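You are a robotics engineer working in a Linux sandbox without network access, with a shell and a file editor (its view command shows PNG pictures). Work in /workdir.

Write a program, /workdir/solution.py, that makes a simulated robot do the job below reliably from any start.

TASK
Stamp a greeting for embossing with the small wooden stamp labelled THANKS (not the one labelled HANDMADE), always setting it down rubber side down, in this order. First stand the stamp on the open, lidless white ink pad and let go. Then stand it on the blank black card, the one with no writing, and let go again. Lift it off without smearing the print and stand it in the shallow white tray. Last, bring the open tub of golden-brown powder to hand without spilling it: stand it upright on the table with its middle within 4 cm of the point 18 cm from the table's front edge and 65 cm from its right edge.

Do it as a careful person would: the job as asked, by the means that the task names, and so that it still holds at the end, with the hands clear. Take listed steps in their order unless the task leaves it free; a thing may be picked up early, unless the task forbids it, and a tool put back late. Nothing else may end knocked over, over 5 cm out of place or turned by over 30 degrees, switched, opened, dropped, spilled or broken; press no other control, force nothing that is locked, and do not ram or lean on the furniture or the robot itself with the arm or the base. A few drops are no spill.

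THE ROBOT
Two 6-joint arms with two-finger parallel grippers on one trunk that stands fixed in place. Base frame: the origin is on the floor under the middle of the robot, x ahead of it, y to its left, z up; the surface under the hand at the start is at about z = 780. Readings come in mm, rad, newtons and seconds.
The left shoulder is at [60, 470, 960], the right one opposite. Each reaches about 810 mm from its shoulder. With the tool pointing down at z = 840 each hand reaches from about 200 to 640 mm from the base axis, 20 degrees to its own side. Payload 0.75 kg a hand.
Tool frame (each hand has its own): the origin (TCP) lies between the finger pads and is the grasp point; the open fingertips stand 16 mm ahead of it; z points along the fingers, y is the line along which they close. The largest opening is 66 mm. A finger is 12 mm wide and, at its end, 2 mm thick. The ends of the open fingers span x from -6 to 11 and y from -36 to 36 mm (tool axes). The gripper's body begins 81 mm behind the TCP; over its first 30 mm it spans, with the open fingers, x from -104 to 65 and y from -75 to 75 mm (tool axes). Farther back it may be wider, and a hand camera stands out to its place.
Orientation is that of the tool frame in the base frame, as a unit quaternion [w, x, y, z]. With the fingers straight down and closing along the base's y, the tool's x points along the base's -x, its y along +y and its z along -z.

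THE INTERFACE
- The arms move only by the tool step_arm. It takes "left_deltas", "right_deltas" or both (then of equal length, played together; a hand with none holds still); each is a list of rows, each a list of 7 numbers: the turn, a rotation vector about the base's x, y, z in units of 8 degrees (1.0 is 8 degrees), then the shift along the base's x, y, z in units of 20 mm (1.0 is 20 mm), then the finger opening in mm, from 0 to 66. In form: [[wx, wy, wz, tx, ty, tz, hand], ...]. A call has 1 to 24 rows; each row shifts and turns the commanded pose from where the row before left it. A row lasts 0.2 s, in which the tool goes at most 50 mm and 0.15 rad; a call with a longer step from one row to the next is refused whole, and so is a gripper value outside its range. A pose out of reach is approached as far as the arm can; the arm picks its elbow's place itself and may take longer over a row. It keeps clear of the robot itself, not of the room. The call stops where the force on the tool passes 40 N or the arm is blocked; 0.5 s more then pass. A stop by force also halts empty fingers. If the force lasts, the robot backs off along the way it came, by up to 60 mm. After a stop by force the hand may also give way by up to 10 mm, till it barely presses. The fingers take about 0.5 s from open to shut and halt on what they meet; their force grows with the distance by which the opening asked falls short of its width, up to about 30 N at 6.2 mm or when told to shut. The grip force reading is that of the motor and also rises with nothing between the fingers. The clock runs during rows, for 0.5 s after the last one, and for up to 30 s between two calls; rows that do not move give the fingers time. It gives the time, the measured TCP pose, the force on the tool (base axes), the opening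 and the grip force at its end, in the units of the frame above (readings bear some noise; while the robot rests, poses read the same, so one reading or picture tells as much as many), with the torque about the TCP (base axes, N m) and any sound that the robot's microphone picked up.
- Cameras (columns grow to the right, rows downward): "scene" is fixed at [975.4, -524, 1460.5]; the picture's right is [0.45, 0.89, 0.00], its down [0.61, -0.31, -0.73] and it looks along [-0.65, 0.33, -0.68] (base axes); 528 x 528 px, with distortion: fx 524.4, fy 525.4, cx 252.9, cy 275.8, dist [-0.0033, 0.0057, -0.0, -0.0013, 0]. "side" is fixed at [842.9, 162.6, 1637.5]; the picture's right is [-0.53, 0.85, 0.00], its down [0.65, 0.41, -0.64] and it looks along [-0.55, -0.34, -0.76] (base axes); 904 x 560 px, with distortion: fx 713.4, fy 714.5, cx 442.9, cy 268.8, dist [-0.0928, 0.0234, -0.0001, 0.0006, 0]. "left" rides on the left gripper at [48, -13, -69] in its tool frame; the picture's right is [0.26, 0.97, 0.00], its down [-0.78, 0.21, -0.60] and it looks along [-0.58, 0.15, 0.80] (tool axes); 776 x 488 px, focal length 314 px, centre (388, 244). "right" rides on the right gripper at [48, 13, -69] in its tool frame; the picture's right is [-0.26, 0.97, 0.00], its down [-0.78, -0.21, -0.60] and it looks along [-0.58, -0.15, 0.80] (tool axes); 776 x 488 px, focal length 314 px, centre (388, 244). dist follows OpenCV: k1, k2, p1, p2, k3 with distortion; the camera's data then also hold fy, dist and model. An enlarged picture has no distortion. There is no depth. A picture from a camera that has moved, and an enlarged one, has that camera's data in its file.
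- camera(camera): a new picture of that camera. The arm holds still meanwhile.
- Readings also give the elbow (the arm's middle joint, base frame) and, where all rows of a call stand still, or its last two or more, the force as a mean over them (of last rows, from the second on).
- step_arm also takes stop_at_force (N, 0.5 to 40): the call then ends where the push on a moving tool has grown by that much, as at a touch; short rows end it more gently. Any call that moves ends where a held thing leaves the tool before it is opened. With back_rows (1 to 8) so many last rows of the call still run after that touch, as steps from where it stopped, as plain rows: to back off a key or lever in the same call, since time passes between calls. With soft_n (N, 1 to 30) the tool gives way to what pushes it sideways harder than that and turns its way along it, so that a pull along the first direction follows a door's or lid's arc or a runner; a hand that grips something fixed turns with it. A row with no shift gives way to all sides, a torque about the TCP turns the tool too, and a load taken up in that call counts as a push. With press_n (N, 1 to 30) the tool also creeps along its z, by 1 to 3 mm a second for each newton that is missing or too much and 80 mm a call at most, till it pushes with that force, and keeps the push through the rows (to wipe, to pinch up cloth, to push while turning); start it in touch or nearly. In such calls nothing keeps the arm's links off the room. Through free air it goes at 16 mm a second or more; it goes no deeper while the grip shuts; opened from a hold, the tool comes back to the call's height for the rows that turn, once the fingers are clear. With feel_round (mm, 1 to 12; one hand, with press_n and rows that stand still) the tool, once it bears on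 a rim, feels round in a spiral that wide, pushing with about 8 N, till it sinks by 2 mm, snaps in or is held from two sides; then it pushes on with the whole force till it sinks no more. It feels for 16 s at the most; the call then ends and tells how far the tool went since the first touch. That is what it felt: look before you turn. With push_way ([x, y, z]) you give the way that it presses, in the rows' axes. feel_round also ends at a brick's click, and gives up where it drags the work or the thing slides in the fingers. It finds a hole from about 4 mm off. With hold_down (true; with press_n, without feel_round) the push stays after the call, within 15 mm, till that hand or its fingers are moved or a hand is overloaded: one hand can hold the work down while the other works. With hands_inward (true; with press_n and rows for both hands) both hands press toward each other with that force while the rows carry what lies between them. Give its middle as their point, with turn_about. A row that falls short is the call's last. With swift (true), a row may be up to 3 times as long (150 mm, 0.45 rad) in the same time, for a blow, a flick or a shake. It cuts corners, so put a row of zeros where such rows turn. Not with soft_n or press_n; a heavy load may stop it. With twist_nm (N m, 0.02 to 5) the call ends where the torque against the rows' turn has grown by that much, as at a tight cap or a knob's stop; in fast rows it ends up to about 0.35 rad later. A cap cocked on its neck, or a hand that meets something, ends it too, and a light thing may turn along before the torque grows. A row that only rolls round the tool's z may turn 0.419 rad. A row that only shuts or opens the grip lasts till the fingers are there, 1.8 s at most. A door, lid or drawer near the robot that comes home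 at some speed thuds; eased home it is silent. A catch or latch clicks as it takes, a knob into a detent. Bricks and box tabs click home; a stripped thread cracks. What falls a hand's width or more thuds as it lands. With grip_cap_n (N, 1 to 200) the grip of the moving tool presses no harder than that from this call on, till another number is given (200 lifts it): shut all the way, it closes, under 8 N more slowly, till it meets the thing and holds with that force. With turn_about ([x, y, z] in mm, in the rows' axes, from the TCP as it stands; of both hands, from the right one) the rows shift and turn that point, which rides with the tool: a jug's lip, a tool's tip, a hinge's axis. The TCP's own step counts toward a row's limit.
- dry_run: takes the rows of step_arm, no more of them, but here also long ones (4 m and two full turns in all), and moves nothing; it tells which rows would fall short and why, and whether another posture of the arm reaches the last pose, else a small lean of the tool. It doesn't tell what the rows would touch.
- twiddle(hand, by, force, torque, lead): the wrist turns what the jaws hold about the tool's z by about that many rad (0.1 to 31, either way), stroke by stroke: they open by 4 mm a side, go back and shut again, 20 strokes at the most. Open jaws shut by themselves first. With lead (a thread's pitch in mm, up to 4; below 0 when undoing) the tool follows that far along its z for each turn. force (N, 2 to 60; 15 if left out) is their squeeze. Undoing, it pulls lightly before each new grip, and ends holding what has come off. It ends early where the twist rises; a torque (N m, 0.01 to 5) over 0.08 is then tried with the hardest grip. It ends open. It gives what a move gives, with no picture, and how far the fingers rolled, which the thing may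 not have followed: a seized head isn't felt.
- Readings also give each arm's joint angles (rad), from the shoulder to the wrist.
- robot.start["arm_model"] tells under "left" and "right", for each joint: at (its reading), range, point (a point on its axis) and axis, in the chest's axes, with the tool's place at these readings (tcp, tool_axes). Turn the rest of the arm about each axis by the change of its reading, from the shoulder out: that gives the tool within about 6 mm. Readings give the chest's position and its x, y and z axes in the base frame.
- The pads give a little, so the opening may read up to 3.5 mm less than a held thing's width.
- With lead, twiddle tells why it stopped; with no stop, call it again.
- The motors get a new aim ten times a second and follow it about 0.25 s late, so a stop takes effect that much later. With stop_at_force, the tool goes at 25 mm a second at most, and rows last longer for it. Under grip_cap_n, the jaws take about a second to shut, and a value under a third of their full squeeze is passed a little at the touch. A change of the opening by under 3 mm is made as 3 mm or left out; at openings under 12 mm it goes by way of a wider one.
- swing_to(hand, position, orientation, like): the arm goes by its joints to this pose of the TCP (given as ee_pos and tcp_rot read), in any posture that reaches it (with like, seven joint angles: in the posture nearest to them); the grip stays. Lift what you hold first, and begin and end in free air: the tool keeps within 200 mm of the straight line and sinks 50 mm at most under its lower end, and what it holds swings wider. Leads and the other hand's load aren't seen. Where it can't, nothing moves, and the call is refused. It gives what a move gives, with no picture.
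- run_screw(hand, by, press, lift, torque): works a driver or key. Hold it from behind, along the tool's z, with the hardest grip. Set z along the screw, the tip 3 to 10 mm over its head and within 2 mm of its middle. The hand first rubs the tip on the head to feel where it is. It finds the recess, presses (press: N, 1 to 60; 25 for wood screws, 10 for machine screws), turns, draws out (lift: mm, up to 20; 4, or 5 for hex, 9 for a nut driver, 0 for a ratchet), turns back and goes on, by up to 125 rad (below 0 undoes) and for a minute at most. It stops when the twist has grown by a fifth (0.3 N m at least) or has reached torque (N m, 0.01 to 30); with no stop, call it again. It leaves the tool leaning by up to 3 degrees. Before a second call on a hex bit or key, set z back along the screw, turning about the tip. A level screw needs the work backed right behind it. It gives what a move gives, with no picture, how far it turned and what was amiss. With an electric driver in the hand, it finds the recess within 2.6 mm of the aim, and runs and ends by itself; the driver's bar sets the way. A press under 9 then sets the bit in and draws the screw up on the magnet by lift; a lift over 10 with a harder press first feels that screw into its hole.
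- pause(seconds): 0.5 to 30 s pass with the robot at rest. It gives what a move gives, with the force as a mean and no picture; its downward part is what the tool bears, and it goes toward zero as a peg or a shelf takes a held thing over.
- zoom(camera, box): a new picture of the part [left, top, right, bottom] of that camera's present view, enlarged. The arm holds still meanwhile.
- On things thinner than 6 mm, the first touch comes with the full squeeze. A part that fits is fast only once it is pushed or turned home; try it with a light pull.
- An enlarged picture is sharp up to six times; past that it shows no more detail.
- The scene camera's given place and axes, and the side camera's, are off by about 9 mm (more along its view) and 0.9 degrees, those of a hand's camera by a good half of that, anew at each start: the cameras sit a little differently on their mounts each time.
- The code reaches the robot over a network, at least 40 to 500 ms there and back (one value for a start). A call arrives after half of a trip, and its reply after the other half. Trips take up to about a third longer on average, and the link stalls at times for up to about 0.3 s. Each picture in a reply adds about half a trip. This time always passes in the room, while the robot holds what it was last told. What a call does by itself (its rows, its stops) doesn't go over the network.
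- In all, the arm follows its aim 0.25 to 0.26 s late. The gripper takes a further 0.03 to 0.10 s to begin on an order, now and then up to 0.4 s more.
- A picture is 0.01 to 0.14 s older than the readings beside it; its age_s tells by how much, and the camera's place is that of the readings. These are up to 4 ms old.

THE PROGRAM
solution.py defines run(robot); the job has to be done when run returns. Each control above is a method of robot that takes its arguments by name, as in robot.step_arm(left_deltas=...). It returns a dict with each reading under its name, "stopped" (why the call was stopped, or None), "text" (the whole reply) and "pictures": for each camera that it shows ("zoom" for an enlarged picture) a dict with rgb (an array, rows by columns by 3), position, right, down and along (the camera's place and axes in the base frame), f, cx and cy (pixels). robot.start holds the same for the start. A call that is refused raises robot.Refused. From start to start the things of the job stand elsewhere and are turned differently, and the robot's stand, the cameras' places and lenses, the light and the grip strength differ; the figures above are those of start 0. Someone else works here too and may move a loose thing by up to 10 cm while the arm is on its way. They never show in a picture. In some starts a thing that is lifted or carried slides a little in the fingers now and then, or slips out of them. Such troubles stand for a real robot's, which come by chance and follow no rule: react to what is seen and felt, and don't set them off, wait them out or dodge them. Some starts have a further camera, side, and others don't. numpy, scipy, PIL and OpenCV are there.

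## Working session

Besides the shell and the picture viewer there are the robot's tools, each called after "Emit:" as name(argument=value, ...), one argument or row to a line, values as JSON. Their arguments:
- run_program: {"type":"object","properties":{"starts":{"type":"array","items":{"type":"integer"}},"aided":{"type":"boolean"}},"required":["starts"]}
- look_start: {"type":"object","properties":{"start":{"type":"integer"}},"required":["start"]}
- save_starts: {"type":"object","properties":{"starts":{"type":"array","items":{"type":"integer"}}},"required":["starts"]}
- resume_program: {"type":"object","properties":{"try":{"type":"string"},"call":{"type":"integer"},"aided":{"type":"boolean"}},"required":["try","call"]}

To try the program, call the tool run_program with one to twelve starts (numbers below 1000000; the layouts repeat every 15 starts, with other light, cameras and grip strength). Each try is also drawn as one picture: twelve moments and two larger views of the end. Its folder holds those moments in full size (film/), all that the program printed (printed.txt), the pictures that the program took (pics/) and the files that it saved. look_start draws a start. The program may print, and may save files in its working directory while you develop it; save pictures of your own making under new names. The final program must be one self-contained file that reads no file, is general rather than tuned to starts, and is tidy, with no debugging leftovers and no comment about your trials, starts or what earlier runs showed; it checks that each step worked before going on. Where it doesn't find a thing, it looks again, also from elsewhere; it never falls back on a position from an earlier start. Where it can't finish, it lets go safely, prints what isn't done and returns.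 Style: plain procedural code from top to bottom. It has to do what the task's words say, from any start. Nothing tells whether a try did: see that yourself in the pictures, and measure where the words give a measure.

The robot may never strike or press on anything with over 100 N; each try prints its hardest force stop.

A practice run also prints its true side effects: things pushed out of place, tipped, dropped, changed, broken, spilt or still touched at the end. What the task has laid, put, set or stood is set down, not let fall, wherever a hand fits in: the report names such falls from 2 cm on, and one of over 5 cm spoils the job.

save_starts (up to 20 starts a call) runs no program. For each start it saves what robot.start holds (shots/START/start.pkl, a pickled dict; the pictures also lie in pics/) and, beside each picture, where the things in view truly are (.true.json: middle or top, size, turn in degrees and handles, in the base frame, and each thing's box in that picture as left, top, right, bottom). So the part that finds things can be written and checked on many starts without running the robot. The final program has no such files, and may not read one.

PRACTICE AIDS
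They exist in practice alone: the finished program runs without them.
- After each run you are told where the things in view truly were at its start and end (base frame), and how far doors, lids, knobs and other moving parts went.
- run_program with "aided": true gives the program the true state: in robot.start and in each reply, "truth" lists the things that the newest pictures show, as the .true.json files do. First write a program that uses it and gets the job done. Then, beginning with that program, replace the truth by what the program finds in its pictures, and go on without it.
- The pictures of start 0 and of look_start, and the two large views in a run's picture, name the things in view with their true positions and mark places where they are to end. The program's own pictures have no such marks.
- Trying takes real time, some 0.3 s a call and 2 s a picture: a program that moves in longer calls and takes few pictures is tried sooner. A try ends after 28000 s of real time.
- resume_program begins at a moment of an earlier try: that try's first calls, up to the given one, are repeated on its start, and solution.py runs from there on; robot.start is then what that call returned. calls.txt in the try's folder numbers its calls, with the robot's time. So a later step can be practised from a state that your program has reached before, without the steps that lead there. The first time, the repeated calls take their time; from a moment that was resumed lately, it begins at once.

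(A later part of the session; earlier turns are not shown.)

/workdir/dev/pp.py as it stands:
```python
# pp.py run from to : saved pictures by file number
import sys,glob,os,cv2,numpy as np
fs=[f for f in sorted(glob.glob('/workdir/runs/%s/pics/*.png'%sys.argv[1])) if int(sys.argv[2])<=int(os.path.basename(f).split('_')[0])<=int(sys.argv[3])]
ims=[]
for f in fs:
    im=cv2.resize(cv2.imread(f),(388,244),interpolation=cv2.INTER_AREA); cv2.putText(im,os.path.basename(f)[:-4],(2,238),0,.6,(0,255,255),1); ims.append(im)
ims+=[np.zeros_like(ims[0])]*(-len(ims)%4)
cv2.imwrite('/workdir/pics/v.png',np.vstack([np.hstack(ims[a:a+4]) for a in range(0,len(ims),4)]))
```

View /workdir/pics/v.png

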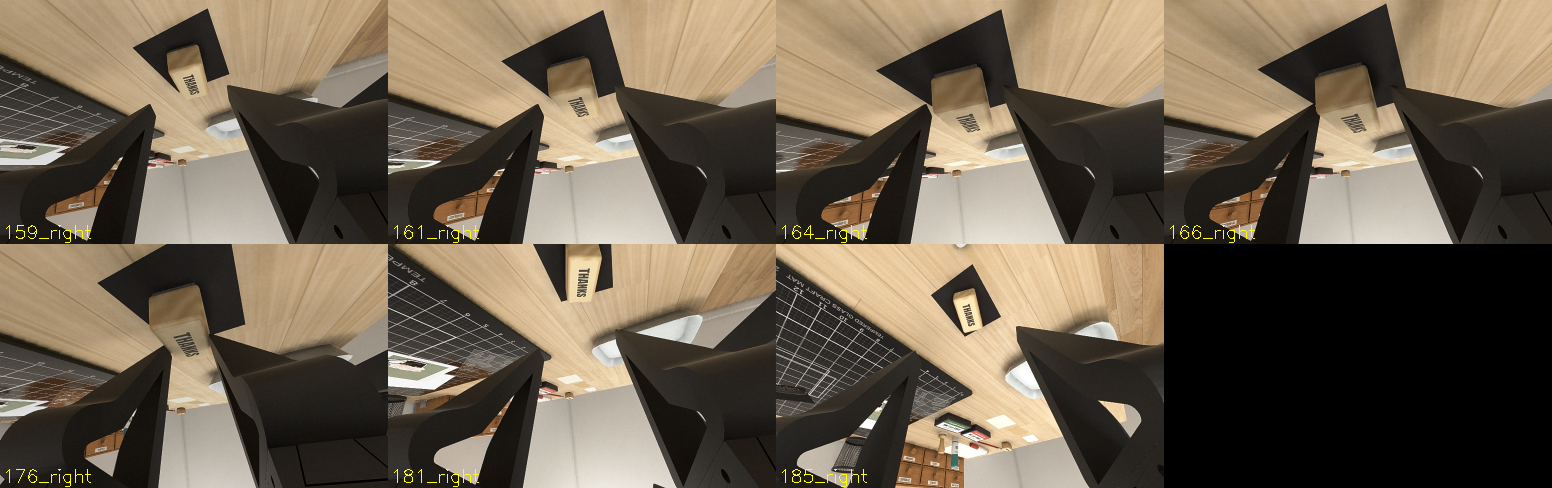

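Emit:
run_program(
  starts=[113,114,115,116,117,118,119],
)

```text
start 113: the program ran to its end; ended at 353 s after 234 calls; force stops 0; side effects: none; picture: runs/028_start113/film.png
truly, at the start (base frame, mm): thanks wood stamp middle [373.0, -288.0, 793.0], turned -44.0 degrees; clear ink pad middle [288.0, -182.0, 787.0], turned -13.0 degrees; blank black card middle [350.0, -70.0, 780.0], its own corners [[315.0, -31.0, 780.0], [319.0, -113.0, 780.0], [385.0, -109.0, 780.0], [381.0, -27.0, 780.0]], 100% lying open; powder catch tray middle [379.0, 168.0, 791.0], turned 86.0 degrees; champagne powder tub middle [659.0, -328.0, 807.0], turned -93.0 degrees; table front strip top [325.0, -200.0, 780.0], turned -90.0 degrees; thank you stamp middle [550.0, 69.0, 788.0], turned -90.0 degrees; powder spoon middle [500.0, -585.0, 787.0], turned 82.0 degrees; big dandelion stamp middle [579.0, 19.0, 788.0], turned -90.0 degrees; second dandelion stamp middle [580.0, 38.0, 788.0], turned -90.0 degrees; right clip middle [656.0, -381.0, 816.0], turned to 96.0 degrees (shut 0.0, open 95.0); clear stamp sheet middle [608.0, 67.0, 786.0], turned -66.0 degrees; left clip middle [662.0, -277.0, 822.0], turned to 62.0 degrees (shut 0.0, open 95.0); wish stamp middle [626.0, 101.0, 788.0], turned -90.0 degrees; heat tool switch middle [575.0, -704.0, 835.0], slid to 0.0 (shut 0.0, open 8.0); sage ink lid middle [620.0, 185.0, 793.0], turned -85.0 degrees
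truly, at the end (base frame, mm): thanks wood stamp middle [381.0, 169.0, 797.0], turned -4.0 degrees; clear ink pad middle [288.0, -183.0, 787.0], turned -13.0 degrees; blank black card middle [350.0, -69.0, 780.0], its own corners [[315.0, -30.0, 780.0], [319.0, -112.0, 780.0], [385.0, -108.0, 780.0], [381.0, -27.0, 780.0]], 100% lying open; powder catch tray middle [379.0, 168.0, 791.0], turned 86.0 degrees; champagne powder tub middle [376.0, -340.0, 801.0], turned -106.0 degrees; table front strip top [325.0, -200.0, 780.0], turned -90.0 degrees; right clip middle [361.0, -391.0, 810.0], turned to 96.0 degrees (shut 0.0, open 95.0); left clip middle [390.0, -292.0, 816.0], turned to 62.0 degrees (shut 0.0, open 95.0); powder spoon middle [500.0, -585.0, 787.0], turned 82.0 degrees; kraft gift tag middle [510.0, 415.0, 780.0], its own corners [[485.0, 441.0, 780.0], [490.0, 371.0, 780.0], [536.0, 375.0, 780.0], [531.0, 444.0, 780.0]], 100% lying open; white gift tag middle [510.0, 525.0, 780.0], its own corners [[490.0, 555.0, 780.0], [484.0, 485.0, 780.0], [529.0, 481.0, 780.0], [535.0, 551.0, 780.0]], 100% lying open; blank cream card middle [515.0, 300.0, 780.0], its own corners [[485.0, 347.0, 780.0], [479.0, 257.0, 780.0], [545.0, 253.0, 780.0], [551.0, 342.0, 780.0]], 100% lying open; handmade wood stamp middle [610.0, 500.0, 793.0], turned -98.0 degrees; heat tool switch middle [575.0, -704.0, 835.0], slid to 0.0 (shut 0.0, open 8.0); coral ink lid middle [620.0, 300.0, 793.0], turned -94.0 degrees; heat tool middle [575.0, -701.0, 805.0], turned -82.0 degrees
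truly, parts that move: right clip turns from 0 (shut) to 95 (open) degrees: 96 at the start, 96 to 96 on the way, 96 at the end; left clip turns from 0 (shut) to 95 (open) degrees: 62 at the start, 62 to 62 on the way, 62 at the end; heat tool switch slides from 0 (shut) to 8 (open) mm: 0 at the start, 0 to 0 on the way, 0 at the end
All steps are done.

start 114: the program ran to its end; ended at 360 s after 227 calls; force stops 0; side effects: none; picture: runs/028_start114/film.png
truly, at the start (base frame, mm): thanks wood stamp middle [521.0, -160.0, 793.0], turned -143.0 degrees; clear ink pad middle [335.0, -194.0, 787.0], turned -144.0 degrees; blank black card middle [450.0, -70.0, 780.0], its own corners [[415.0, -31.0, 780.0], [419.0, -113.0, 780.0], [485.0, -109.0, 780.0], [481.0, -27.0, 780.0]], 100% lying open; powder catch tray middle [467.0, 119.0, 791.0], turned 142.0 degrees; champagne powder tub middle [749.0, -272.0, 807.0], turned 75.0 degrees; table front strip top [425.0, -200.0, 780.0], turned -90.0 degrees; left clip middle [736.0, -321.0, 822.0], turned to 62.0 degrees (shut 0.0, open 95.0)
truly, at the end (base frame, mm): thanks wood stamp middle [468.0, 118.0, 797.0], turned -157.0 degrees; clear ink pad middle [335.0, -194.0, 787.0], turned -144.0 degrees; blank black card middle [449.0, -70.0, 780.0], its own corners [[414.0, -31.0, 780.0], [419.0, -113.0, 780.0], [485.0, -108.0, 780.0], [480.0, -27.0, 780.0]], 100% lying open; powder catch tray middle [467.0, 119.0, 791.0], turned 142.0 degrees; champagne powder tub middle [470.0, -352.0, 801.0], turned 75.0 degrees; table front strip top [425.0, -200.0, 780.0], turned -90.0 degrees; left clip middle [457.0, -401.0, 816.0], turned to 62.0 degrees (shut 0.0, open 95.0); right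 clip middle [484.0, -301.0, 810.0], turned to 96.0 degrees (shut 0.0, open 95.0); kraft gift tag middle [610.0, 415.0, 780.0], its own corners [[585.0, 441.0, 780.0], [590.0, 371.0, 780.0], [636.0, 375.0, 780.0], [631.0, 445.0, 780.0]], 100% lying open; powder spoon middle [600.0, -585.0, 787.0], turned 82.0 degrees; white gift tag middle [610.0, 525.0, 780.0], its own corners [[590.0, 555.0, 780.0], [583.0, 485.0, 780.0], [629.0, 481.0, 780.0], [635.0, 551.0, 780.0]], 100% lying open; blank cream card middle [615.0, 300.0, 780.0], its own corners [[585.0, 347.0, 780.0], [579.0, 257.0, 780.0], [645.0, 253.0, 780.0], [651.0, 343.0, 780.0]], 100% lying open; handmade wood stamp middle [710.0, 500.0, 793.0], turned -98.0 degrees
truly, parts that move: left clip turns from 0 (shut) to 95 (open) degrees: 62 at the start, 62 to 62 on the way, 62 at the end; heat tool switch slides from 0 (shut) to 8 (open) mm: 0 at the start, 0 to 0 on the way, 0 at the end; right clip turns from 0 (shut) to 95 (open) degrees: 96 at the start, 96 to 96 on the way, 96 at the end
All steps are done.

start 115: the program ran to its end; ended at 306 s after 204 calls; force stops 0; side effects: champagne powder tub was let fall 2 cm into its place; picture: runs/028_start115/film.png
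truly, at the start (base frame, mm): thanks wood stamp middle [282.0, -68.0, 793.0], turned -169.0 degrees; clear ink pad middle [405.0, -165.0, 787.0], turned 100.0 degrees; blank black card middle [350.0, -20.0, 780.0], its own corners [[315.0, 19.0, 780.0], [319.0, -63.0, 780.0], [385.0, -59.0, 780.0], [381.0, 23.0, 780.0]], 100% lying open; powder catch tray middle [344.0, 191.0, 791.0], turned -98.0 degrees; champagne powder tub middle [697.0, -225.0, 807.0], turned -141.0 degrees; table front strip top [325.0, -150.0, 780.0], turned -90.0 degrees; right clip middle [656.0, -258.0, 816.0], turned to 96.0 degrees (shut 0.0, open 95.0); thank you stamp middle [550.0, 119.0, 788.0], turned -90.0 degrees; dandelion seed stamp middle [568.0, 56.0, 788.0], turned -90.0 degrees; love stamp middle [568.0, 127.0, 788.0], turned -90.0 degrees; big dandelion stamp middle [579.0, 69.0, 788.0], turned -90.0 degrees; second dandelion stamp middle [580.0, 88.0, 788.0], turned -90.0 degrees; powder spoon middle [500.0, -535.0, 787.0], turned 82.0 degrees; clear stamp sheet middle [608.0, 117.0, 786.0], turned -66.0 degrees; puffball stamp middle [633.0, 82.0, 788.0], turned -90.0 degrees; left clip middle [737.0, -193.0, 822.0], turned to 62.0 degrees (shut 0.0, open 95.0)
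truly, at the end (base frame, mm): thanks wood stamp middle [345.0, 193.0, 797.0], turned 112.0 degrees; clear ink pad middle [405.0, -166.0, 787.0], turned 100.0 degrees; blank black card middle [350.0, -20.0, 780.0], its own corners [[315.0, 20.0, 780.0], [319.0, -62.0, 780.0], [385.0, -59.0, 780.0], [381.0, 23.0, 780.0]], 100% lying open; powder catch tray middle [344.0, 191.0, 791.0], turned -97.0 degrees; champagne powder tub middle [365.0, -287.0, 801.0], turned 173.0 degrees; table front strip top [325.0, -150.0, 780.0], turned -90.0 degrees; right clip middle [313.0, -281.0, 810.0], turned to 96.1 degrees (shut 0.0, open 95.0); left clip middle [416.0, -293.0, 816.0], turned to 62.1 degrees (shut 0.0, open 95.0); powder spoon middle [500.0, -535.0, 787.0], turned 82.0 degrees; kraft gift tag middle [510.0, 465.0, 780.0], its own corners [[485.0, 491.0, 780.0], [490.0, 421.0, 780.0], [536.0, 425.0, 780.0], [531.0, 494.0, 780.0]], 100% lying open; blank cream card middle [515.0, 350.0, 780.0], its own corners [[485.0, 397.0, 780.0], [479.0, 307.0, 780.0], [545.0, 303.0, 780.0], [551.0, 392.0, 780.0]], 100% lying open; white gift tag middle [510.0, 575.0, 780.0], its own corners [[490.0, 605.0, 780.0], [484.0, 535.0, 780.0], [529.0, 531.0, 780.0], [535.0, 601.0, 780.0]], 100% lying open; heat tool switch middle [575.0, -654.0, 835.0], slid to 0.0 (shut 0.0, open 8.0); fine brush middle [485.0, -710.0, 785.0], turned -88.0 degrees; heat tool middle [575.0, -651.0, 805.0], turned -82.0 degrees; coral ink lid middle [620.0, 350.0, 793.0], turned -94.0 degrees
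truly, parts that move: right clip turns from 0 (shut) to 95 (open) degrees: 96 at the start, 96 to 96.1 on the way, 96.1 at the end; left clip turns from 0 (shut) to 95 (open) degrees: 62 at the start, 62 to 62.1 on the way, 62.1 at the end; heat tool switch slides from 0 (shut) to 8 (open) mm: 0 at the start, 0 to 0 on the way, 0 at the end
All steps are done.

start 116: the program ran to its end; ended at 329 s after 221 calls; force stops 0; side effects: none; picture: runs/028_start116/film.png
truly, at the start (base frame, mm): thanks wood stamp middle [351.0, -218.0, 793.0], turned -68.0 degrees; clear ink pad middle [244.0, -131.0, 787.0], turned 10.0 degrees; blank black card middle [350.0, -70.0, 780.0], its own corners [[315.0, -31.0, 780.0], [319.0, -113.0, 780.0], [385.0, -109.0, 780.0], [381.0, -27.0, 780.0]], 100% lying open; powder catch tray middle [294.0, 197.0, 791.0], turned 124.0 degrees; champagne powder tub middle [698.0, -266.0, 807.0], turned -85.0 degrees; table front strip top [325.0, -200.0, 780.0], turned -90.0 degrees; thank you stamp middle [550.0, 69.0, 788.0], turned -90.0 degrees; love stamp middle [568.0, 77.0, 788.0], turned -90.0 degrees; big dandelion stamp middle [579.0, 19.0, 788.0], turned -90.0 degrees; second dandelion stamp middle [580.0, 38.0, 788.0], turned -90.0 degrees; clear stamp sheet middle [608.0, 67.0, 786.0], turned -66.0 degrees; wish stamp middle [626.0, 101.0, 788.0], turned -90.0 degrees; sage ink lid middle [620.0, 185.0, 793.0], turned -85.0 degrees; sage ink pad middle [620.0, 185.0, 787.0], turned -85.0 degrees; blank cream card middle [515.0, 300.0, 780.0], its own corners [[485.0, 347.0, 780.0], [479.0, 257.0, 780.0], [545.0, 253.0, 780.0], [551.0, 343.0, 780.0]], 100% lying open; powder spoon middle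 [500.0, -585.0, 787.0], turned 82.0 degrees
truly, at the end (base frame, mm): thanks wood stamp middle [295.0, 199.0, 797.0], turned 2.0 degrees; clear ink pad middle [244.0, -131.0, 787.0], turned 9.0 degrees; blank black card middle [350.0, -69.0, 780.0], its own corners [[315.0, -29.0, 780.0], [319.0, -111.0, 780.0], [385.0, -108.0, 780.0], [381.0, -26.0, 780.0]], 100% lying open; powder catch tray middle [295.0, 197.0, 791.0], turned 124.0 degrees; champagne powder tub middle [357.0, -348.0, 801.0], turned -71.0 degrees; table front strip top [325.0, -200.0, 780.0], turned -90.0 degrees; right clip middle [375.0, -398.0, 810.0], turned to 96.0 degrees (shut 0.0, open 95.0); left clip middle [340.0, -300.0, 816.0], turned to 62.0 degrees (shut 0.0, open 95.0); kraft gift tag middle [510.0, 415.0, 780.0], its own corners [[485.0, 441.0, 780.0], [490.0, 371.0, 780.0], [536.0, 375.0, 780.0], [531.0, 445.0, 780.0]], 100% lying open; powder spoon middle [500.0, -585.0, 787.0], turned 82.0 degrees; white gift tag middle [510.0, 525.0, 780.0], its own corners [[490.0, 555.0, 780.0], [483.0, 485.0, 780.0], [529.0, 481.0, 780.0], [535.0, 551.0, 780.0]], 100% lying open; blank cream card middle [515.0, 300.0, 780.0], its own corners [[485.0, 347.0, 780.0], [479.0, 257.0, 780.0], [545.0, 253.0, 780.0], [551.0, 343.0, 780.0]], 100% lying open; handmade wood stamp middle [610.0, 500.0, 793.0], turned -98.0 degrees; heat tool switch middle [576.0, -704.0, 835.0], slid to 0.0 (shut 0.0, open 8.0); coral ink lid middle [620.0, 300.0, 793.0], turned -94.0 degrees; coral ink pad middle [620.0, 300.0, 787.0], turned -94.0 degrees
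truly, parts that move: left clip turns from 0 (shut) to 95 (open) degrees: 62 at the start, 62 to 62 on the way, 62 at the end; heat tool switch slides from 0 (shut) to 8 (open) mm: 0 at the start, 0 to 0 on the way, 0 at the end; right clip turns from 0 (shut) to 95 (open) degrees: 96 at the start, 96 to 96 on the way, 96 at the end; buttons tub left clip turns from 0 (shut) to 95 (open) degrees: -0 at the start, -0 to -0 on the way, -0 at the end
All steps are done.

start 117: the program ran to its end; ended at 332 s after 244 calls; force stops 0; side effects: none; picture: runs/028_start117/film.png
truly, at the start (base frame, mm): thanks wood stamp middle [396.0, -235.0, 793.0], turned -78.0 degrees; clear ink pad middle [282.0, -78.0, 787.0], turned -172.0 degrees; blank black card middle [400.0, -20.0, 780.0], its own corners [[365.0, 19.0, 780.0], [369.0, -63.0, 780.0], [435.0, -59.0, 780.0], [431.0, 23.0, 780.0]], 100% lying open; powder catch tray middle [413.0, 159.0, 791.0], turned 139.0 degrees; champagne powder tub middle [600.0, -200.0, 807.0], turned -16.0 degrees; table front strip top [375.0, -150.0, 780.0], turned -90.0 degrees; left clip middle [551.0, -186.0, 822.0], turned to 62.0 degrees (shut 0.0, open 95.0); thank you stamp middle [600.0, 119.0, 788.0], turned -90.0 degrees; love stamp middle [618.0, 127.0, 788.0], turned -90.0 degrees; right clip middle [650.0, -215.0, 816.0], turned to 96.0 degrees (shut 0.0, open 95.0); big dandelion stamp middle [629.0, 69.0, 788.0], turned -90.0 degrees; second dandelion stamp middle [630.0, 88.0, 788.0], turned -90.0 degrees; powder spoon middle [550.0, -535.0, 787.0], turned 82.0 degrees; clear stamp sheet middle [658.0, 117.0, 786.0], turned -66.0 degrees; wish stamp middle [676.0, 151.0, 788.0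], turned -90.0 degrees; blank cream card middle [565.0, 350.0, 780.0], its own corners [[535.0, 397.0, 780.0], [529.0, 307.0, 780.0], [595.0, 303.0, 780.0], [601.0, 392.0, 780.0]], 100% lying open
truly, at the end (base frame, mm): thanks wood stamp middle [411.0, 160.0, 797.0], turned -71.0 degrees; clear ink pad middle [282.0, -79.0, 787.0], turned -172.0 degrees; blank black card middle [401.0, -18.0, 780.0], its own corners [[366.0, 21.0, 780.0], [370.0, -61.0, 780.0], [435.0, -58.0, 780.0], [432.0, 24.0, 780.0]], 100% lying open; powder catch tray middle [412.0, 160.0, 791.0], turned 139.0 degrees; champagne powder tub middle [418.0, -300.0, 801.0], turned -46.0 degrees; table front strip top [375.0, -150.0, 780.0], turned -90.0 degrees; right clip middle [454.0, -338.0, 810.0], turned to 96.0 degrees (shut 0.0, open 95.0); left clip middle [383.0, -263.0, 816.0], turned to 62.0 degrees (shut 0.0, open 95.0); powder spoon middle [550.0, -535.0, 787.0], turned 82.0 degrees; kraft gift tag middle [560.0, 465.0, 780.0], its own corners [[535.0, 491.0, 780.0], [540.0, 421.0, 780.0], [586.0, 425.0, 780.0], [581.0, 494.0, 780.0]], 100% lying open; blank cream card middle [565.0, 350.0, 780.0], its own corners [[535.0, 397.0, 780.0], [529.0, 307.0, 780.0], [595.0, 303.0, 780.0], [601.0, 392.0, 780.0]], 100% lying open; white gift tag middle [560.0, 575.0, 780.0], its own corners [[540.0, 605.0, 780.0], [534.0, 535.0, 780.0], [579.0, 531.0, 780.0], [585.0, 601.0, 780.0]], 100% lying open; heat tool switch middle [625.0, -654.0, 835.0], slid to 0.0 (shut 0.0, open 8.0); fine brush middle [535.0, -710.0, 785.0], turned -88.0 degrees; heat tool middle [625.0, -651.0, 805.0], turned -82.0 degrees; coral ink lid middle [670.0, 350.0, 793.0], turned -94.0 degrees
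truly, parts that move: left clip turns from 0 (shut) to 95 (open) degrees: 62 at the start, 62 to 62 on the way, 62 at the end; right clip turns from 0 (shut) to 95 (open) degrees: 96 at the start, 96 to 96 on the way, 96 at the end; heat tool switch slides from 0 (shut) to 8 (open) mm: 0 at the start, 0 to 0 on the way, 0 at the end
All steps are done.

start 118: the program ran to its end; ended at 311 s after 211 calls; force stops 0; side effects: none; picture: runs/028_start118/film.png
truly, at the start (base frame, mm): thanks wood stamp middle [458.0, -269.0, 793.0], turned -23.0 degrees; clear ink pad middle [323.0, -223.0, 787.0], turned 38.0 degrees; blank black card middle [400.0, -120.0, 780.0], its own corners [[365.0, -81.0, 780.0], [369.0, -163.0, 780.0], [435.0, -159.0, 780.0], [431.0, -77.0, 780.0]], 100% lying open; powder catch tray middle [334.0, 138.0, 791.0], turned 20.0 degrees; champagne powder tub middle [645.0, -367.0, 807.0], turned 80.0 degrees; table front strip top [375.0, -250.0, 780.0], turned -90.0 degrees; left clip middle [636.0, -417.0, 822.0], turned to 62.0 degrees (shut 0.0, open 95.0); powder spoon middle [550.0, -635.0, 787.0], turned 82.0 degrees; thank you stamp middle [600.0, 19.0, 788.0], turned -90.0 degrees; love stamp middle [618.0, 27.0, 788.0], turned -90.0 degrees; right clip middle [654.0, -315.0, 816.0], turned to 96.0 degrees (shut 0.0, open 95.0); big dandelion stamp middle [629.0, -31.0, 788.0], turned -90.0 degrees; second dandelion stamp middle [630.0, -12.0, 788.0], turned -90.0 degrees; hello stamp middle [639.0, 41.0, 788.0], turned -90.0 degrees; clear stamp sheet middle [658.0, 17.0, 786.0], turned -66.0 degrees; puffball stamp middle [683.0, -18.0, 788.0], turned -90.0 degrees
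truly, at the end (base frame, mm): thanks wood stamp middle [308.0, 131.0, 797.0], turned 80.0 degrees; clear ink pad middle [323.0, -223.0, 787.0], turned 38.0 degrees; blank black card middle [400.0, -119.0, 780.0], its own corners [[365.0, -80.0, 780.0], [369.0, -162.0, 780.0], [435.0, -158.0, 780.0], [431.0, -76.0, 780.0]], 100% lying open; powder catch tray middle [334.0, 138.0, 791.0], turned 20.0 degrees; champagne powder tub middle [421.0, -397.0, 801.0], turned 80.0 degrees; table front strip top [375.0, -250.0, 780.0], turned -90.0 degrees; left clip middle [413.0, -447.0, 816.0], turned to 62.0 degrees (shut 0.0, open 95.0); right clip middle [430.0, -345.0, 810.0], turned to 96.0 degrees (shut 0.0, open 95.0); kraft gift tag middle [560.0, 365.0, 780.0], its own corners [[535.0, 391.0, 780.0], [540.0, 321.0, 780.0], [586.0, 325.0, 780.0], [581.0, 394.0, 780.0]], 100% lying open; powder spoon middle [550.0, -635.0, 787.0], turned 82.0 degrees; blank cream card middle [565.0, 250.0, 780.0], its own corners [[535.0, 297.0, 780.0], [529.0, 207.0, 780.0], [595.0, 203.0, 780.0], [601.0, 292.0, 780.0]], 100% lying open; handmade wood stamp middle [660.0, 450.0, 793.0], turned -98.0 degrees; heat tool switch middle [625.0, -754.0, 835.0], slid to 0.0 (shut 0.0, open 8.0); coral ink lid middle [670.0, 250.0, 793.0], turned -94.0 degrees; coral ink pad middle [670.0, 250.0, 787.0], turned -94.0 degrees
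truly, parts that move: left clip turns from 0 (shut) to 95 (open) degrees: 62 at the start, 62 to 62 on the way, 62 at the end; right clip turns from 0 (shut) to 95 (open) degrees: 96 at the start, 96 to 96 on the way, 96 at the end; heat tool switch slides from 0 (shut) to 8 (open) mm: 0 at the start, 0 to 0 on the way, 0 at the end
All steps are done.

start 119: the program ran to its end; ended at 299 s after 203 calls; force stops 0; side effects: none; picture: runs/028_start119/film.png
truly, at the start (base frame, mm): thanks wood stamp middle [541.0, -333.0, 793.0], turned -155.0 degrees; clear ink pad middle [418.0, -238.0, 787.0], turned 12.0 degrees; blank black card middle [450.0, -120.0, 780.0], its own corners [[415.0, -81.0, 780.0], [419.0, -163.0, 780.0], [485.0, -159.0, 780.0], [481.0, -77.0, 780.0]], 100% lying open; powder catch tray middle [420.0, 117.0, 791.0], turned 98.0 degrees; champagne powder tub middle [657.0, -280.0, 807.0], turned 47.0 degrees; table front strip top [425.0, -250.0, 780.0], turned -90.0 degrees; left clip middle [622.0, -317.0, 822.0], turned to 62.0 degrees (shut 0.0, open 95.0); thank you stamp middle [650.0, 19.0, 788.0], turned -90.0 degrees; love stamp middle [668.0, 27.0, 788.0], turned -90.0 degrees; powder spoon middle [600.0, -635.0, 787.0], turned 82.0 degrees; hello stamp middle [689.0, 41.0, 788.0], turned -90.0 degrees; big dandelion stamp middle [679.0, -31.0, 788.0], turned -90.0 degrees; second dandelion stamp middle [680.0, -12.0, 788.0], turned -90.0 degrees; blank cream card middle [615.0, 250.0, 780.0], its own corners [[585.0, 297.0, 780.0], [579.0, 207.0, 780.0], [645.0, 203.0, 780.0], [651.0, 292.0, 780.0]], 100% lying open; clear stamp sheet middle [708.0, 17.0, 786.0], turned -66.0 degrees; wish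 stamp middle [726.0, 51.0, 788.0], turned -90.0 degrees
truly, at the end (base frame, mm): thanks wood stamp middle [426.0, 89.0, 797.0], turned -142.0 degrees; clear ink pad middle [418.0, -237.0, 787.0], turned 12.0 degrees; blank black card middle [450.0, -120.0, 780.0], its own corners [[415.0, -81.0, 780.0], [419.0, -163.0, 780.0], [485.0, -160.0, 780.0], [481.0, -78.0, 780.0]], 100% lying open; powder catch tray middle [421.0, 118.0, 791.0], turned 99.0 degrees; champagne powder tub middle [469.0, -396.0, 801.0], turned 77.0 degrees; table front strip top [425.0, -250.0, 780.0], turned -90.0 degrees; left clip middle [458.0, -445.0, 816.0], turned to 62.0 degrees (shut 0.0, open 95.0); right clip middle [481.0, -345.0, 810.0], turned to 96.0 degrees (shut 0.0, open 95.0); kraft gift tag middle [610.0, 365.0, 780.0], its own corners [[585.0, 391.0, 780.0], [590.0, 321.0, 780.0], [636.0, 325.0, 780.0], [631.0, 394.0, 780.0]], 100% lying open; white gift tag middle [610.0, 475.0, 780.0], its own corners [[590.0, 505.0, 780.0], [584.0, 435.0, 780.0], [629.0, 431.0, 780.0], [635.0, 501.0, 780.0]], 100% lying open; powder spoon middle [600.0, -635.0, 787.0], turned 82.0 degrees; blank cream card middle [615.0, 250.0, 780.0], its own corners [[585.0, 297.0, 780.0], [579.0, 207.0, 780.0], [645.0, 203.0, 780.0], [651.0, 292.0, 780.0]], 100% lying open; handmade wood stamp middle [710.0, 450.0, 793.0], turned -98.0 degrees
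truly, parts that move: left clip turns from 0 (shut) to 95 (open) degrees: 62 at the start, 62 to 62 on the way, 62 at the end; right clip turns from 0 (shut) to 95 (open) degrees: 96 at the start, 96 to 96 on the way, 96 at the end; heat tool switch slides from 0 (shut) to 8 (open) mm: 0 at the start, 0 to 0 on the way, 0 at the end
All steps are done.
```

```bash
cd /workdir/runs; tail -42 028_start115/calls.txt | tr '\n' ';'; echo; for f in $(ls 028_start115/pics/*.json | tail -9); do echo $f $(cut -c1-45 $f); done; cat 028_start115/printed.txt; python3 ../dev/pp.py 028_start115 195 260
```

```text
163 234.9 s step_arm;164 235.9 s step_arm;165 238.0 s step_arm;166 238.1 s camera;167 239.4 s step_arm;168 241.0 s step_arm;169 242.8 s step_arm;170 242.9 s camera;171 246.3 s step_arm;172 249.7 s step_arm;173 249.8 s camera;174 252.6 s step_arm;175 252.6 s camera;176 256.4 s step_arm;177 257.3 s step_arm;178 257.4 s camera;179 260.3 s step_arm;180 260.4 s camera;181 262.2 s step_arm;182 263.0 s step_arm;183 264.0 s step_arm;184 269.5 s step_arm;185 271.1 s step_arm;186 272.5 s step_arm;187 273.6 s step_arm;188 276.0 s step_arm;189 278.6 s step_arm;190 281.4 s step_arm;191 284.7 s step_arm;192 285.4 s step_arm;193 286.4 s step_arm;194 287.4 s step_arm;195 289.3 s step_arm;196 291.9 s step_arm;197 293.7 s step_arm;198 293.8 s camera;199 297.5 s step_arm;200 300.3 s step_arm;201 300.3 s camera;202 302.7 s step_arm;203 302.8 s camera;204 305.9 s step_arm;
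028_start115/pics/193_left.json {"position": [316.4, 245.7, 931.3], "right":
028_start115/pics/197_left.json {"position": [314.7, 217.8, 1013.0], "right":
028_start115/pics/200_right.json {"position": [368.4, -141.1, 1014.4], "right"
028_start115/pics/203_right.json {"position": [544.7, -201.3, 964.8], "right":
028_start115/pics/206_right.json {"position": [558.6, -244.5, 903.1], "right":
028_start115/pics/208_right.json {"position": [579.2, -233.3, 879.6], "right":
028_start115/pics/228_right.json {"position": [335.9, -270.2, 1039.2], "right"
028_start115/pics/232_left.json {"position": [307.2, 176.9, 1012.2], "right":
028_start115/pics/234_left.json {"position": [307.5, 175.7, 1011.6], "right":
All steps are done.
```

View /workdir/pics/v.png

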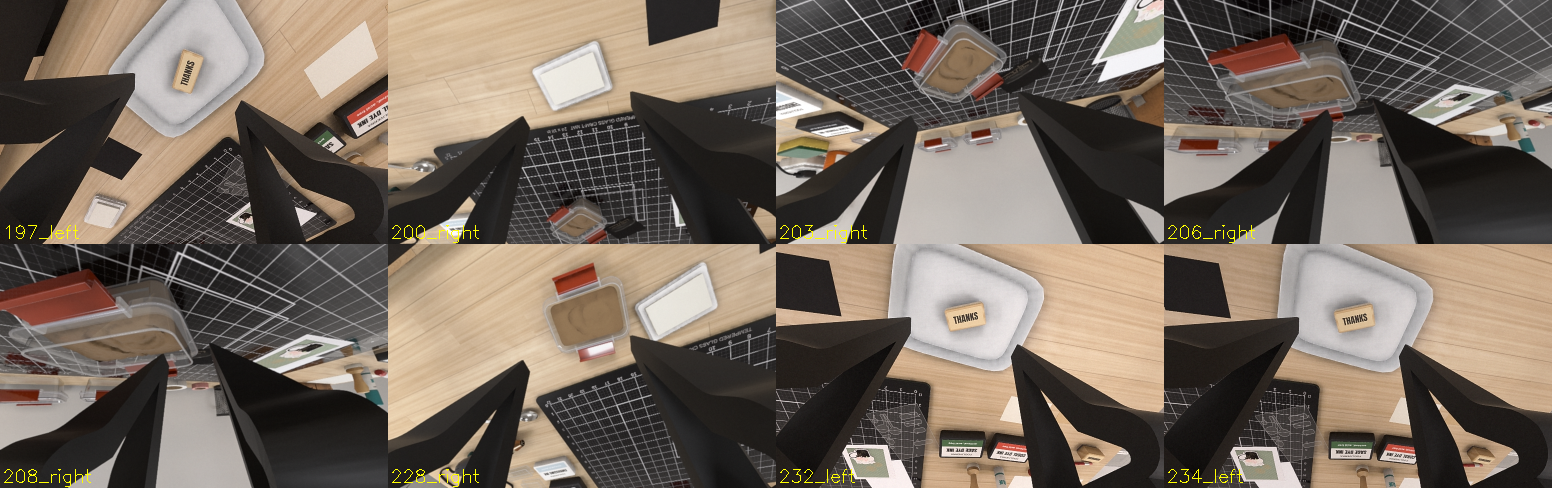

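View /workdir/runs/028_start115/film.png

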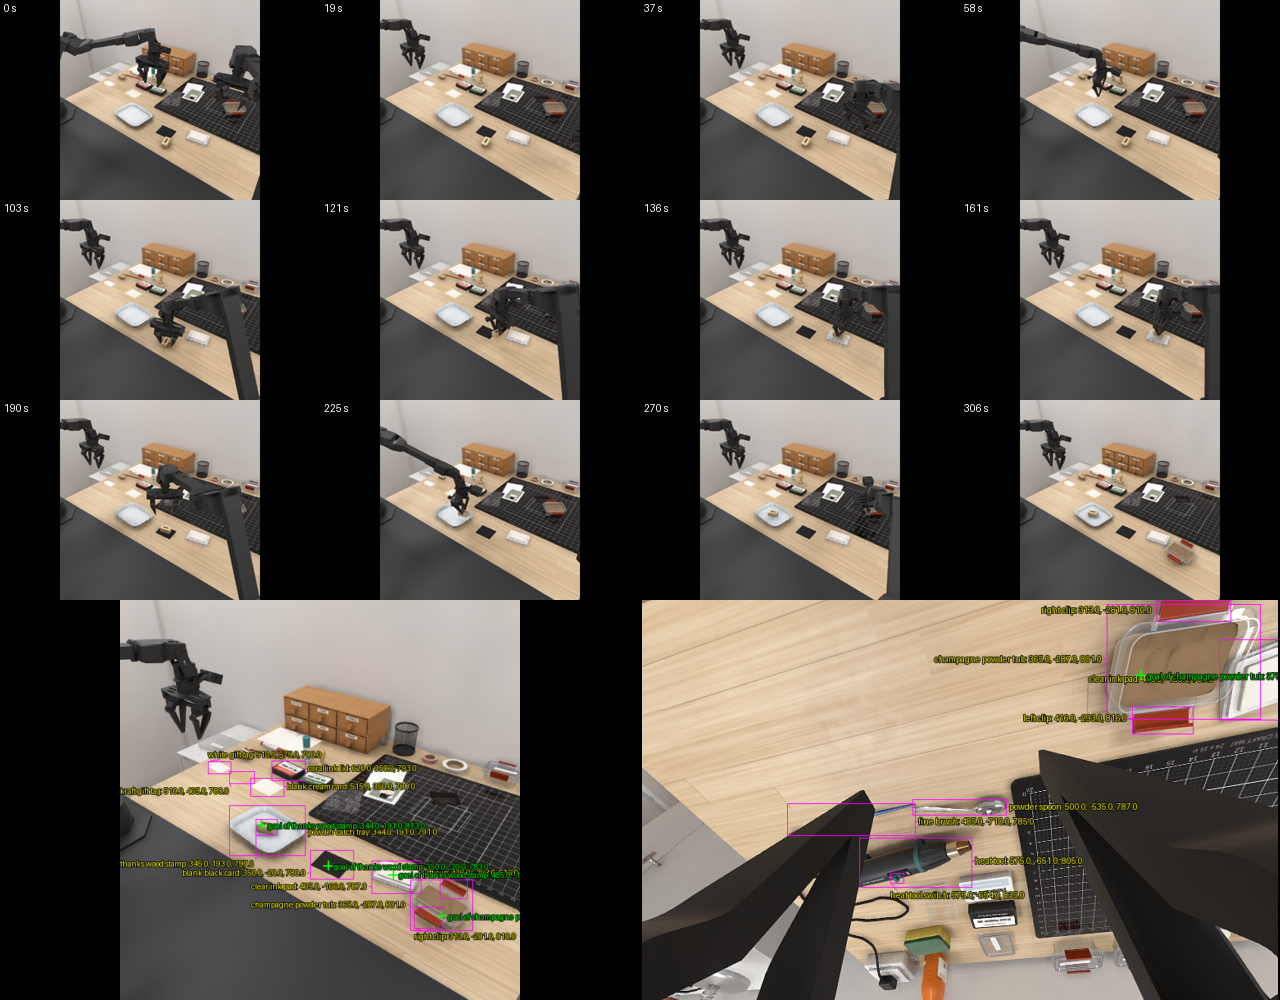

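```bash
cd /workdir; cmp solution.py final_v1.py && echo same; ls runs | tail -20; cat dev/chk.py
```

```text
same
025_start9
026_start0
026_start12
026_start13
026_start7
027_start105
027_start106
027_start107
027_start108
027_start109
027_start110
027_start111
027_start112
028_start113
028_start114
028_start115
028_start116
028_start117
028_start118
028_start119
# chk.py runs... : one row per run with the pictures taken from viewpoint height after the survey
import sys,glob,json,os,cv2,numpy as np
rows=[]
for run in sys.argv[1:]:
    run=run.rstrip('/').split('/')[-1]
    fs=sorted([f for f in glob.glob('/workdir/runs/%s/pics/*.json'%run) if 'true' not in f and not os.path.basename(f).startswith('000')],key=lambda f:int(os.path.basename(f).split('_')[0]))
    z=[json.load(open(f)) for f in fs]; key=[k for k in z[0] if 'pos' in k][0]; z=np.array([j[key][2] for j in z])
    first=int(np.argmax(z<900)); ims=[]
    for k in range(first,len(fs)):
        if z[k]>965:
            im=cv2.imread(fs[k][:-5]+'.png')[0:330,200:640]; im=cv2.resize(im,(192,144),interpolation=cv2.INTER_AREA)
            cv2.putText(im,'%s:%s'%(run.split('start')[1],os.path.basename(fs[k]).split('_')[0]),(2,138),0,.45,(0,255,255),1); ims.append(im)
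    for a in range(0,len(ims),10): rows.append(np.hstack((ims[a:a+10]+[np.zeros_like(ims[0])]*10)[:10]))
cv2.imwrite('/workdir/pics/v.png',np.vstack(rows))
```

```bash
cd /workdir/dev; python3 chk.py ../runs/028_start*; for r in ../runs/028_start*; do echo == $r; cat $r/printed.txt; wc -l < $r/calls.txt; done
```

```text
== ../runs/028_start113
All steps are done.
234
== ../runs/028_start114
All steps are done.
227
== ../runs/028_start115
All steps are done.
204
== ../runs/028_start116
All steps are done.
221
== ../runs/028_start117
All steps are done.
244
== ../runs/028_start118
All steps are done.
211
== ../runs/028_start119
All steps are done.
203
```

View /workdir/pics/v.png

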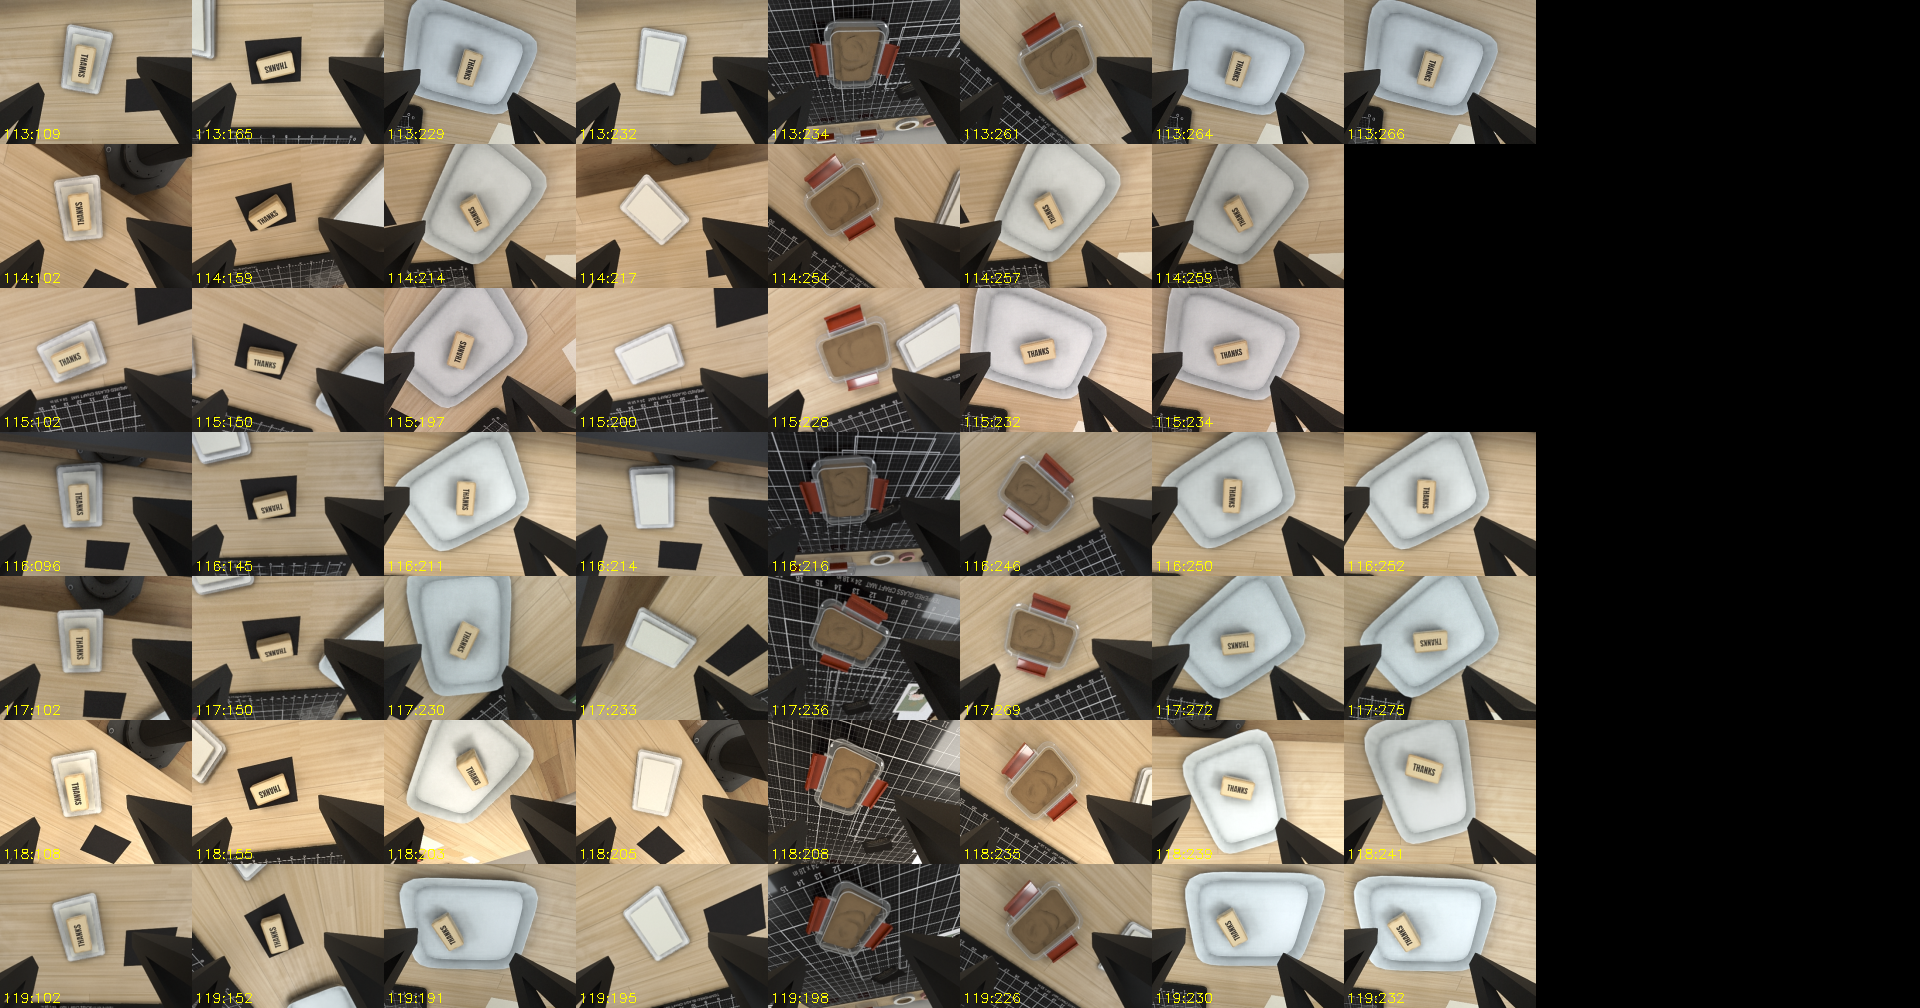

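```bash
cd /workdir; sed -n 175,204p runs/028_start115/calls.txt | cut -c1-260; ls runs/028_start115; grep -n "^def " solution.py
```

```text
175 252.6 s camera
176 256.4 s step_arm
177 257.3 s step_arm
178 257.4 s camera
179 260.3 s step_arm
180 260.4 s camera
181 262.2 s step_arm
182 263.0 s step_arm
183 264.0 s step_arm
184 269.5 s step_arm
185 271.1 s step_arm
186 272.5 s step_arm
187 273.6 s step_arm
188 276.0 s step_arm
189 278.6 s step_arm
190 281.4 s step_arm
191 284.7 s step_arm
192 285.4 s step_arm
193 286.4 s step_arm
194 287.4 s step_arm
195 289.3 s step_arm
196 291.9 s step_arm
197 293.7 s step_arm
198 293.8 s camera
199 297.5 s step_arm
200 300.3 s step_arm
201 300.3 s camera
202 302.7 s step_arm
203 302.8 s camera
204 305.9 s step_arm
calls.txt
film
film.png
pics
printed.txt
solution.py
90:def turn(vector):
94:def turn_vector(rotation):
100:def about_z(angle):
105:def about_y(angle):
110:def about_x(angle):
115:def wrap(angle, period=2 * np.pi):
119:def compose(a, b):
123:def inverse(pose):
127:def placed(pose, points):
131:def raised(pose, height):
135:def backed(pose, distance):
139:def hand_rotation(heading, tilt=0.0):
144:def heading_of(rotation):
148:def lean_of(rotation):
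152:def box_points(size, z_range):
156:def outline_distance(x, y, size, corner=0.0):
162:def ramp(value, zero_at, one_at):
168:def forward(arm, q):
175:def joints(arm, pose):
187:def true_pose(arm, q):
192:def joints_for(arm, pose):
196:def read_pose(reply, side):
202:def camera_pose(picture):
207:def finger_hulls(opening):
211:def new_arm(robot, side):
226:def hand_pose(arm):
230:def strain(arm, pose):
241:def send(arm, aims, **options):
262:def follow(arm, path, learn=True):
280:def between(arm, start, end, share):
289:def gap(start, end):
296:def glide(arm, pose, pace=30.0):
304:def settle(arm, pose, within=2.0, pace=10.0, tries=5):
315:def dip(arm, joint, drop):
321:def swung(arm, pose, height):
327:def nod(arm, z):
334:def relax(arm):
339:def poise(arm, z):
349:def set_grip(arm, opening, **options):
354:def travel(arm, pose):
369:def park(arm):
375:def viewpoint(arm, point):
392:def snap(arm):
401:def eye(view):
405:def project(lens, camera, points):
410:def onto_level(lens, camera, pixels, z):
415:def free_part(view):
427:def flatten(view, image, corner, step, shape, slant=3.0):
440:def wood_colour(views):
451:def tones(view):
458:def calibrate_mount(arm, views):
499:def grain_features(view):
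521:def match_grain(a, b, radius):
539:def calibrate_joints(arms, views, radius):
567:def use(arms, arm):
574:def survey(arms, round_number):
588:def calibrate(arms, views):
601:def colour_share(colour, tone):
622:def chart(views, colours, corner, step, shape):
635:def best_place(name, views, near, radius):
671:def find_goal(views):
702:def label_image(step, blur):
711:def ink_image(view, pose, blur):
720:def match_label(view, poses):
737:def fit_label(view, pose):
761:def lowest_point(stamp):
765:def find_stamp(views, near, radius, fallen=False):
789:def fit_rim(view, pose, heights=TABLE_Z + TUB_HEIGHT + np.arange(-4, 13)):
813:def levelled(pose):
818:def read_stamp(view, pose):
826:def find(name, views, near, radius):
838:def find_bare_places(views, goal):
848:def seek(room, name, arms):
880:def clearance(room, points, names):
892:def effort(room, arm, pose, opening, obstacles=OBSTACLES, lift=35):
901:def upright_grasps(depth=16.0):
913:def side_grasps(side, rolls):
923:def best_spot(room, arm, grasp, opening, spots, heading=None):
934:def with_onward_cost(room, spots, grasps, later_spots):
949:def spots_on(room, name):
963:def spots_aside(room, near, rolls=(0,)):
976:def lies_on_side(stamp):
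980:def stands_on(room, name):
988:def best_move(room, grasps, target, spots):
1002:def plan_stamp(room, name):
1022:def wall_grasp(end, shift, flip, tilt, lean):
1028:def tub_outline(pose):
1034:def plan_tub(room):
1063:def grips(arm):
1067:def carry(arm, pose, pace):
1075:def lower(arm, expected_z):
1087:def touch_down(arm, pose):
1095:def let_go(arm, opening):
1103:def holds_stamp(arm):
1107:def held_pose(arm):
1111:def read_load(view):
1120:def lift_gently(arm):
1130:def pick_stamp(room, move):
1166:def carry_stamp(room, arm, stamp):
1180:def ease_down(arm, spot):
1195:def deliver_stamp(room, arm, opening, target, spots):
1215:def move_stamp(room, move):
1229:def stand_stamp_on(room, name):
1251:def pinch_tub(room, move, look_twice):
1276:def deliver_tub(room, move):
1291:def tub_at_goal(room):
1296:def fetch_tub(room):
1318:def take_stock(arms):
1331:def do_job(arms, steps):
1348:def run(robot):
```

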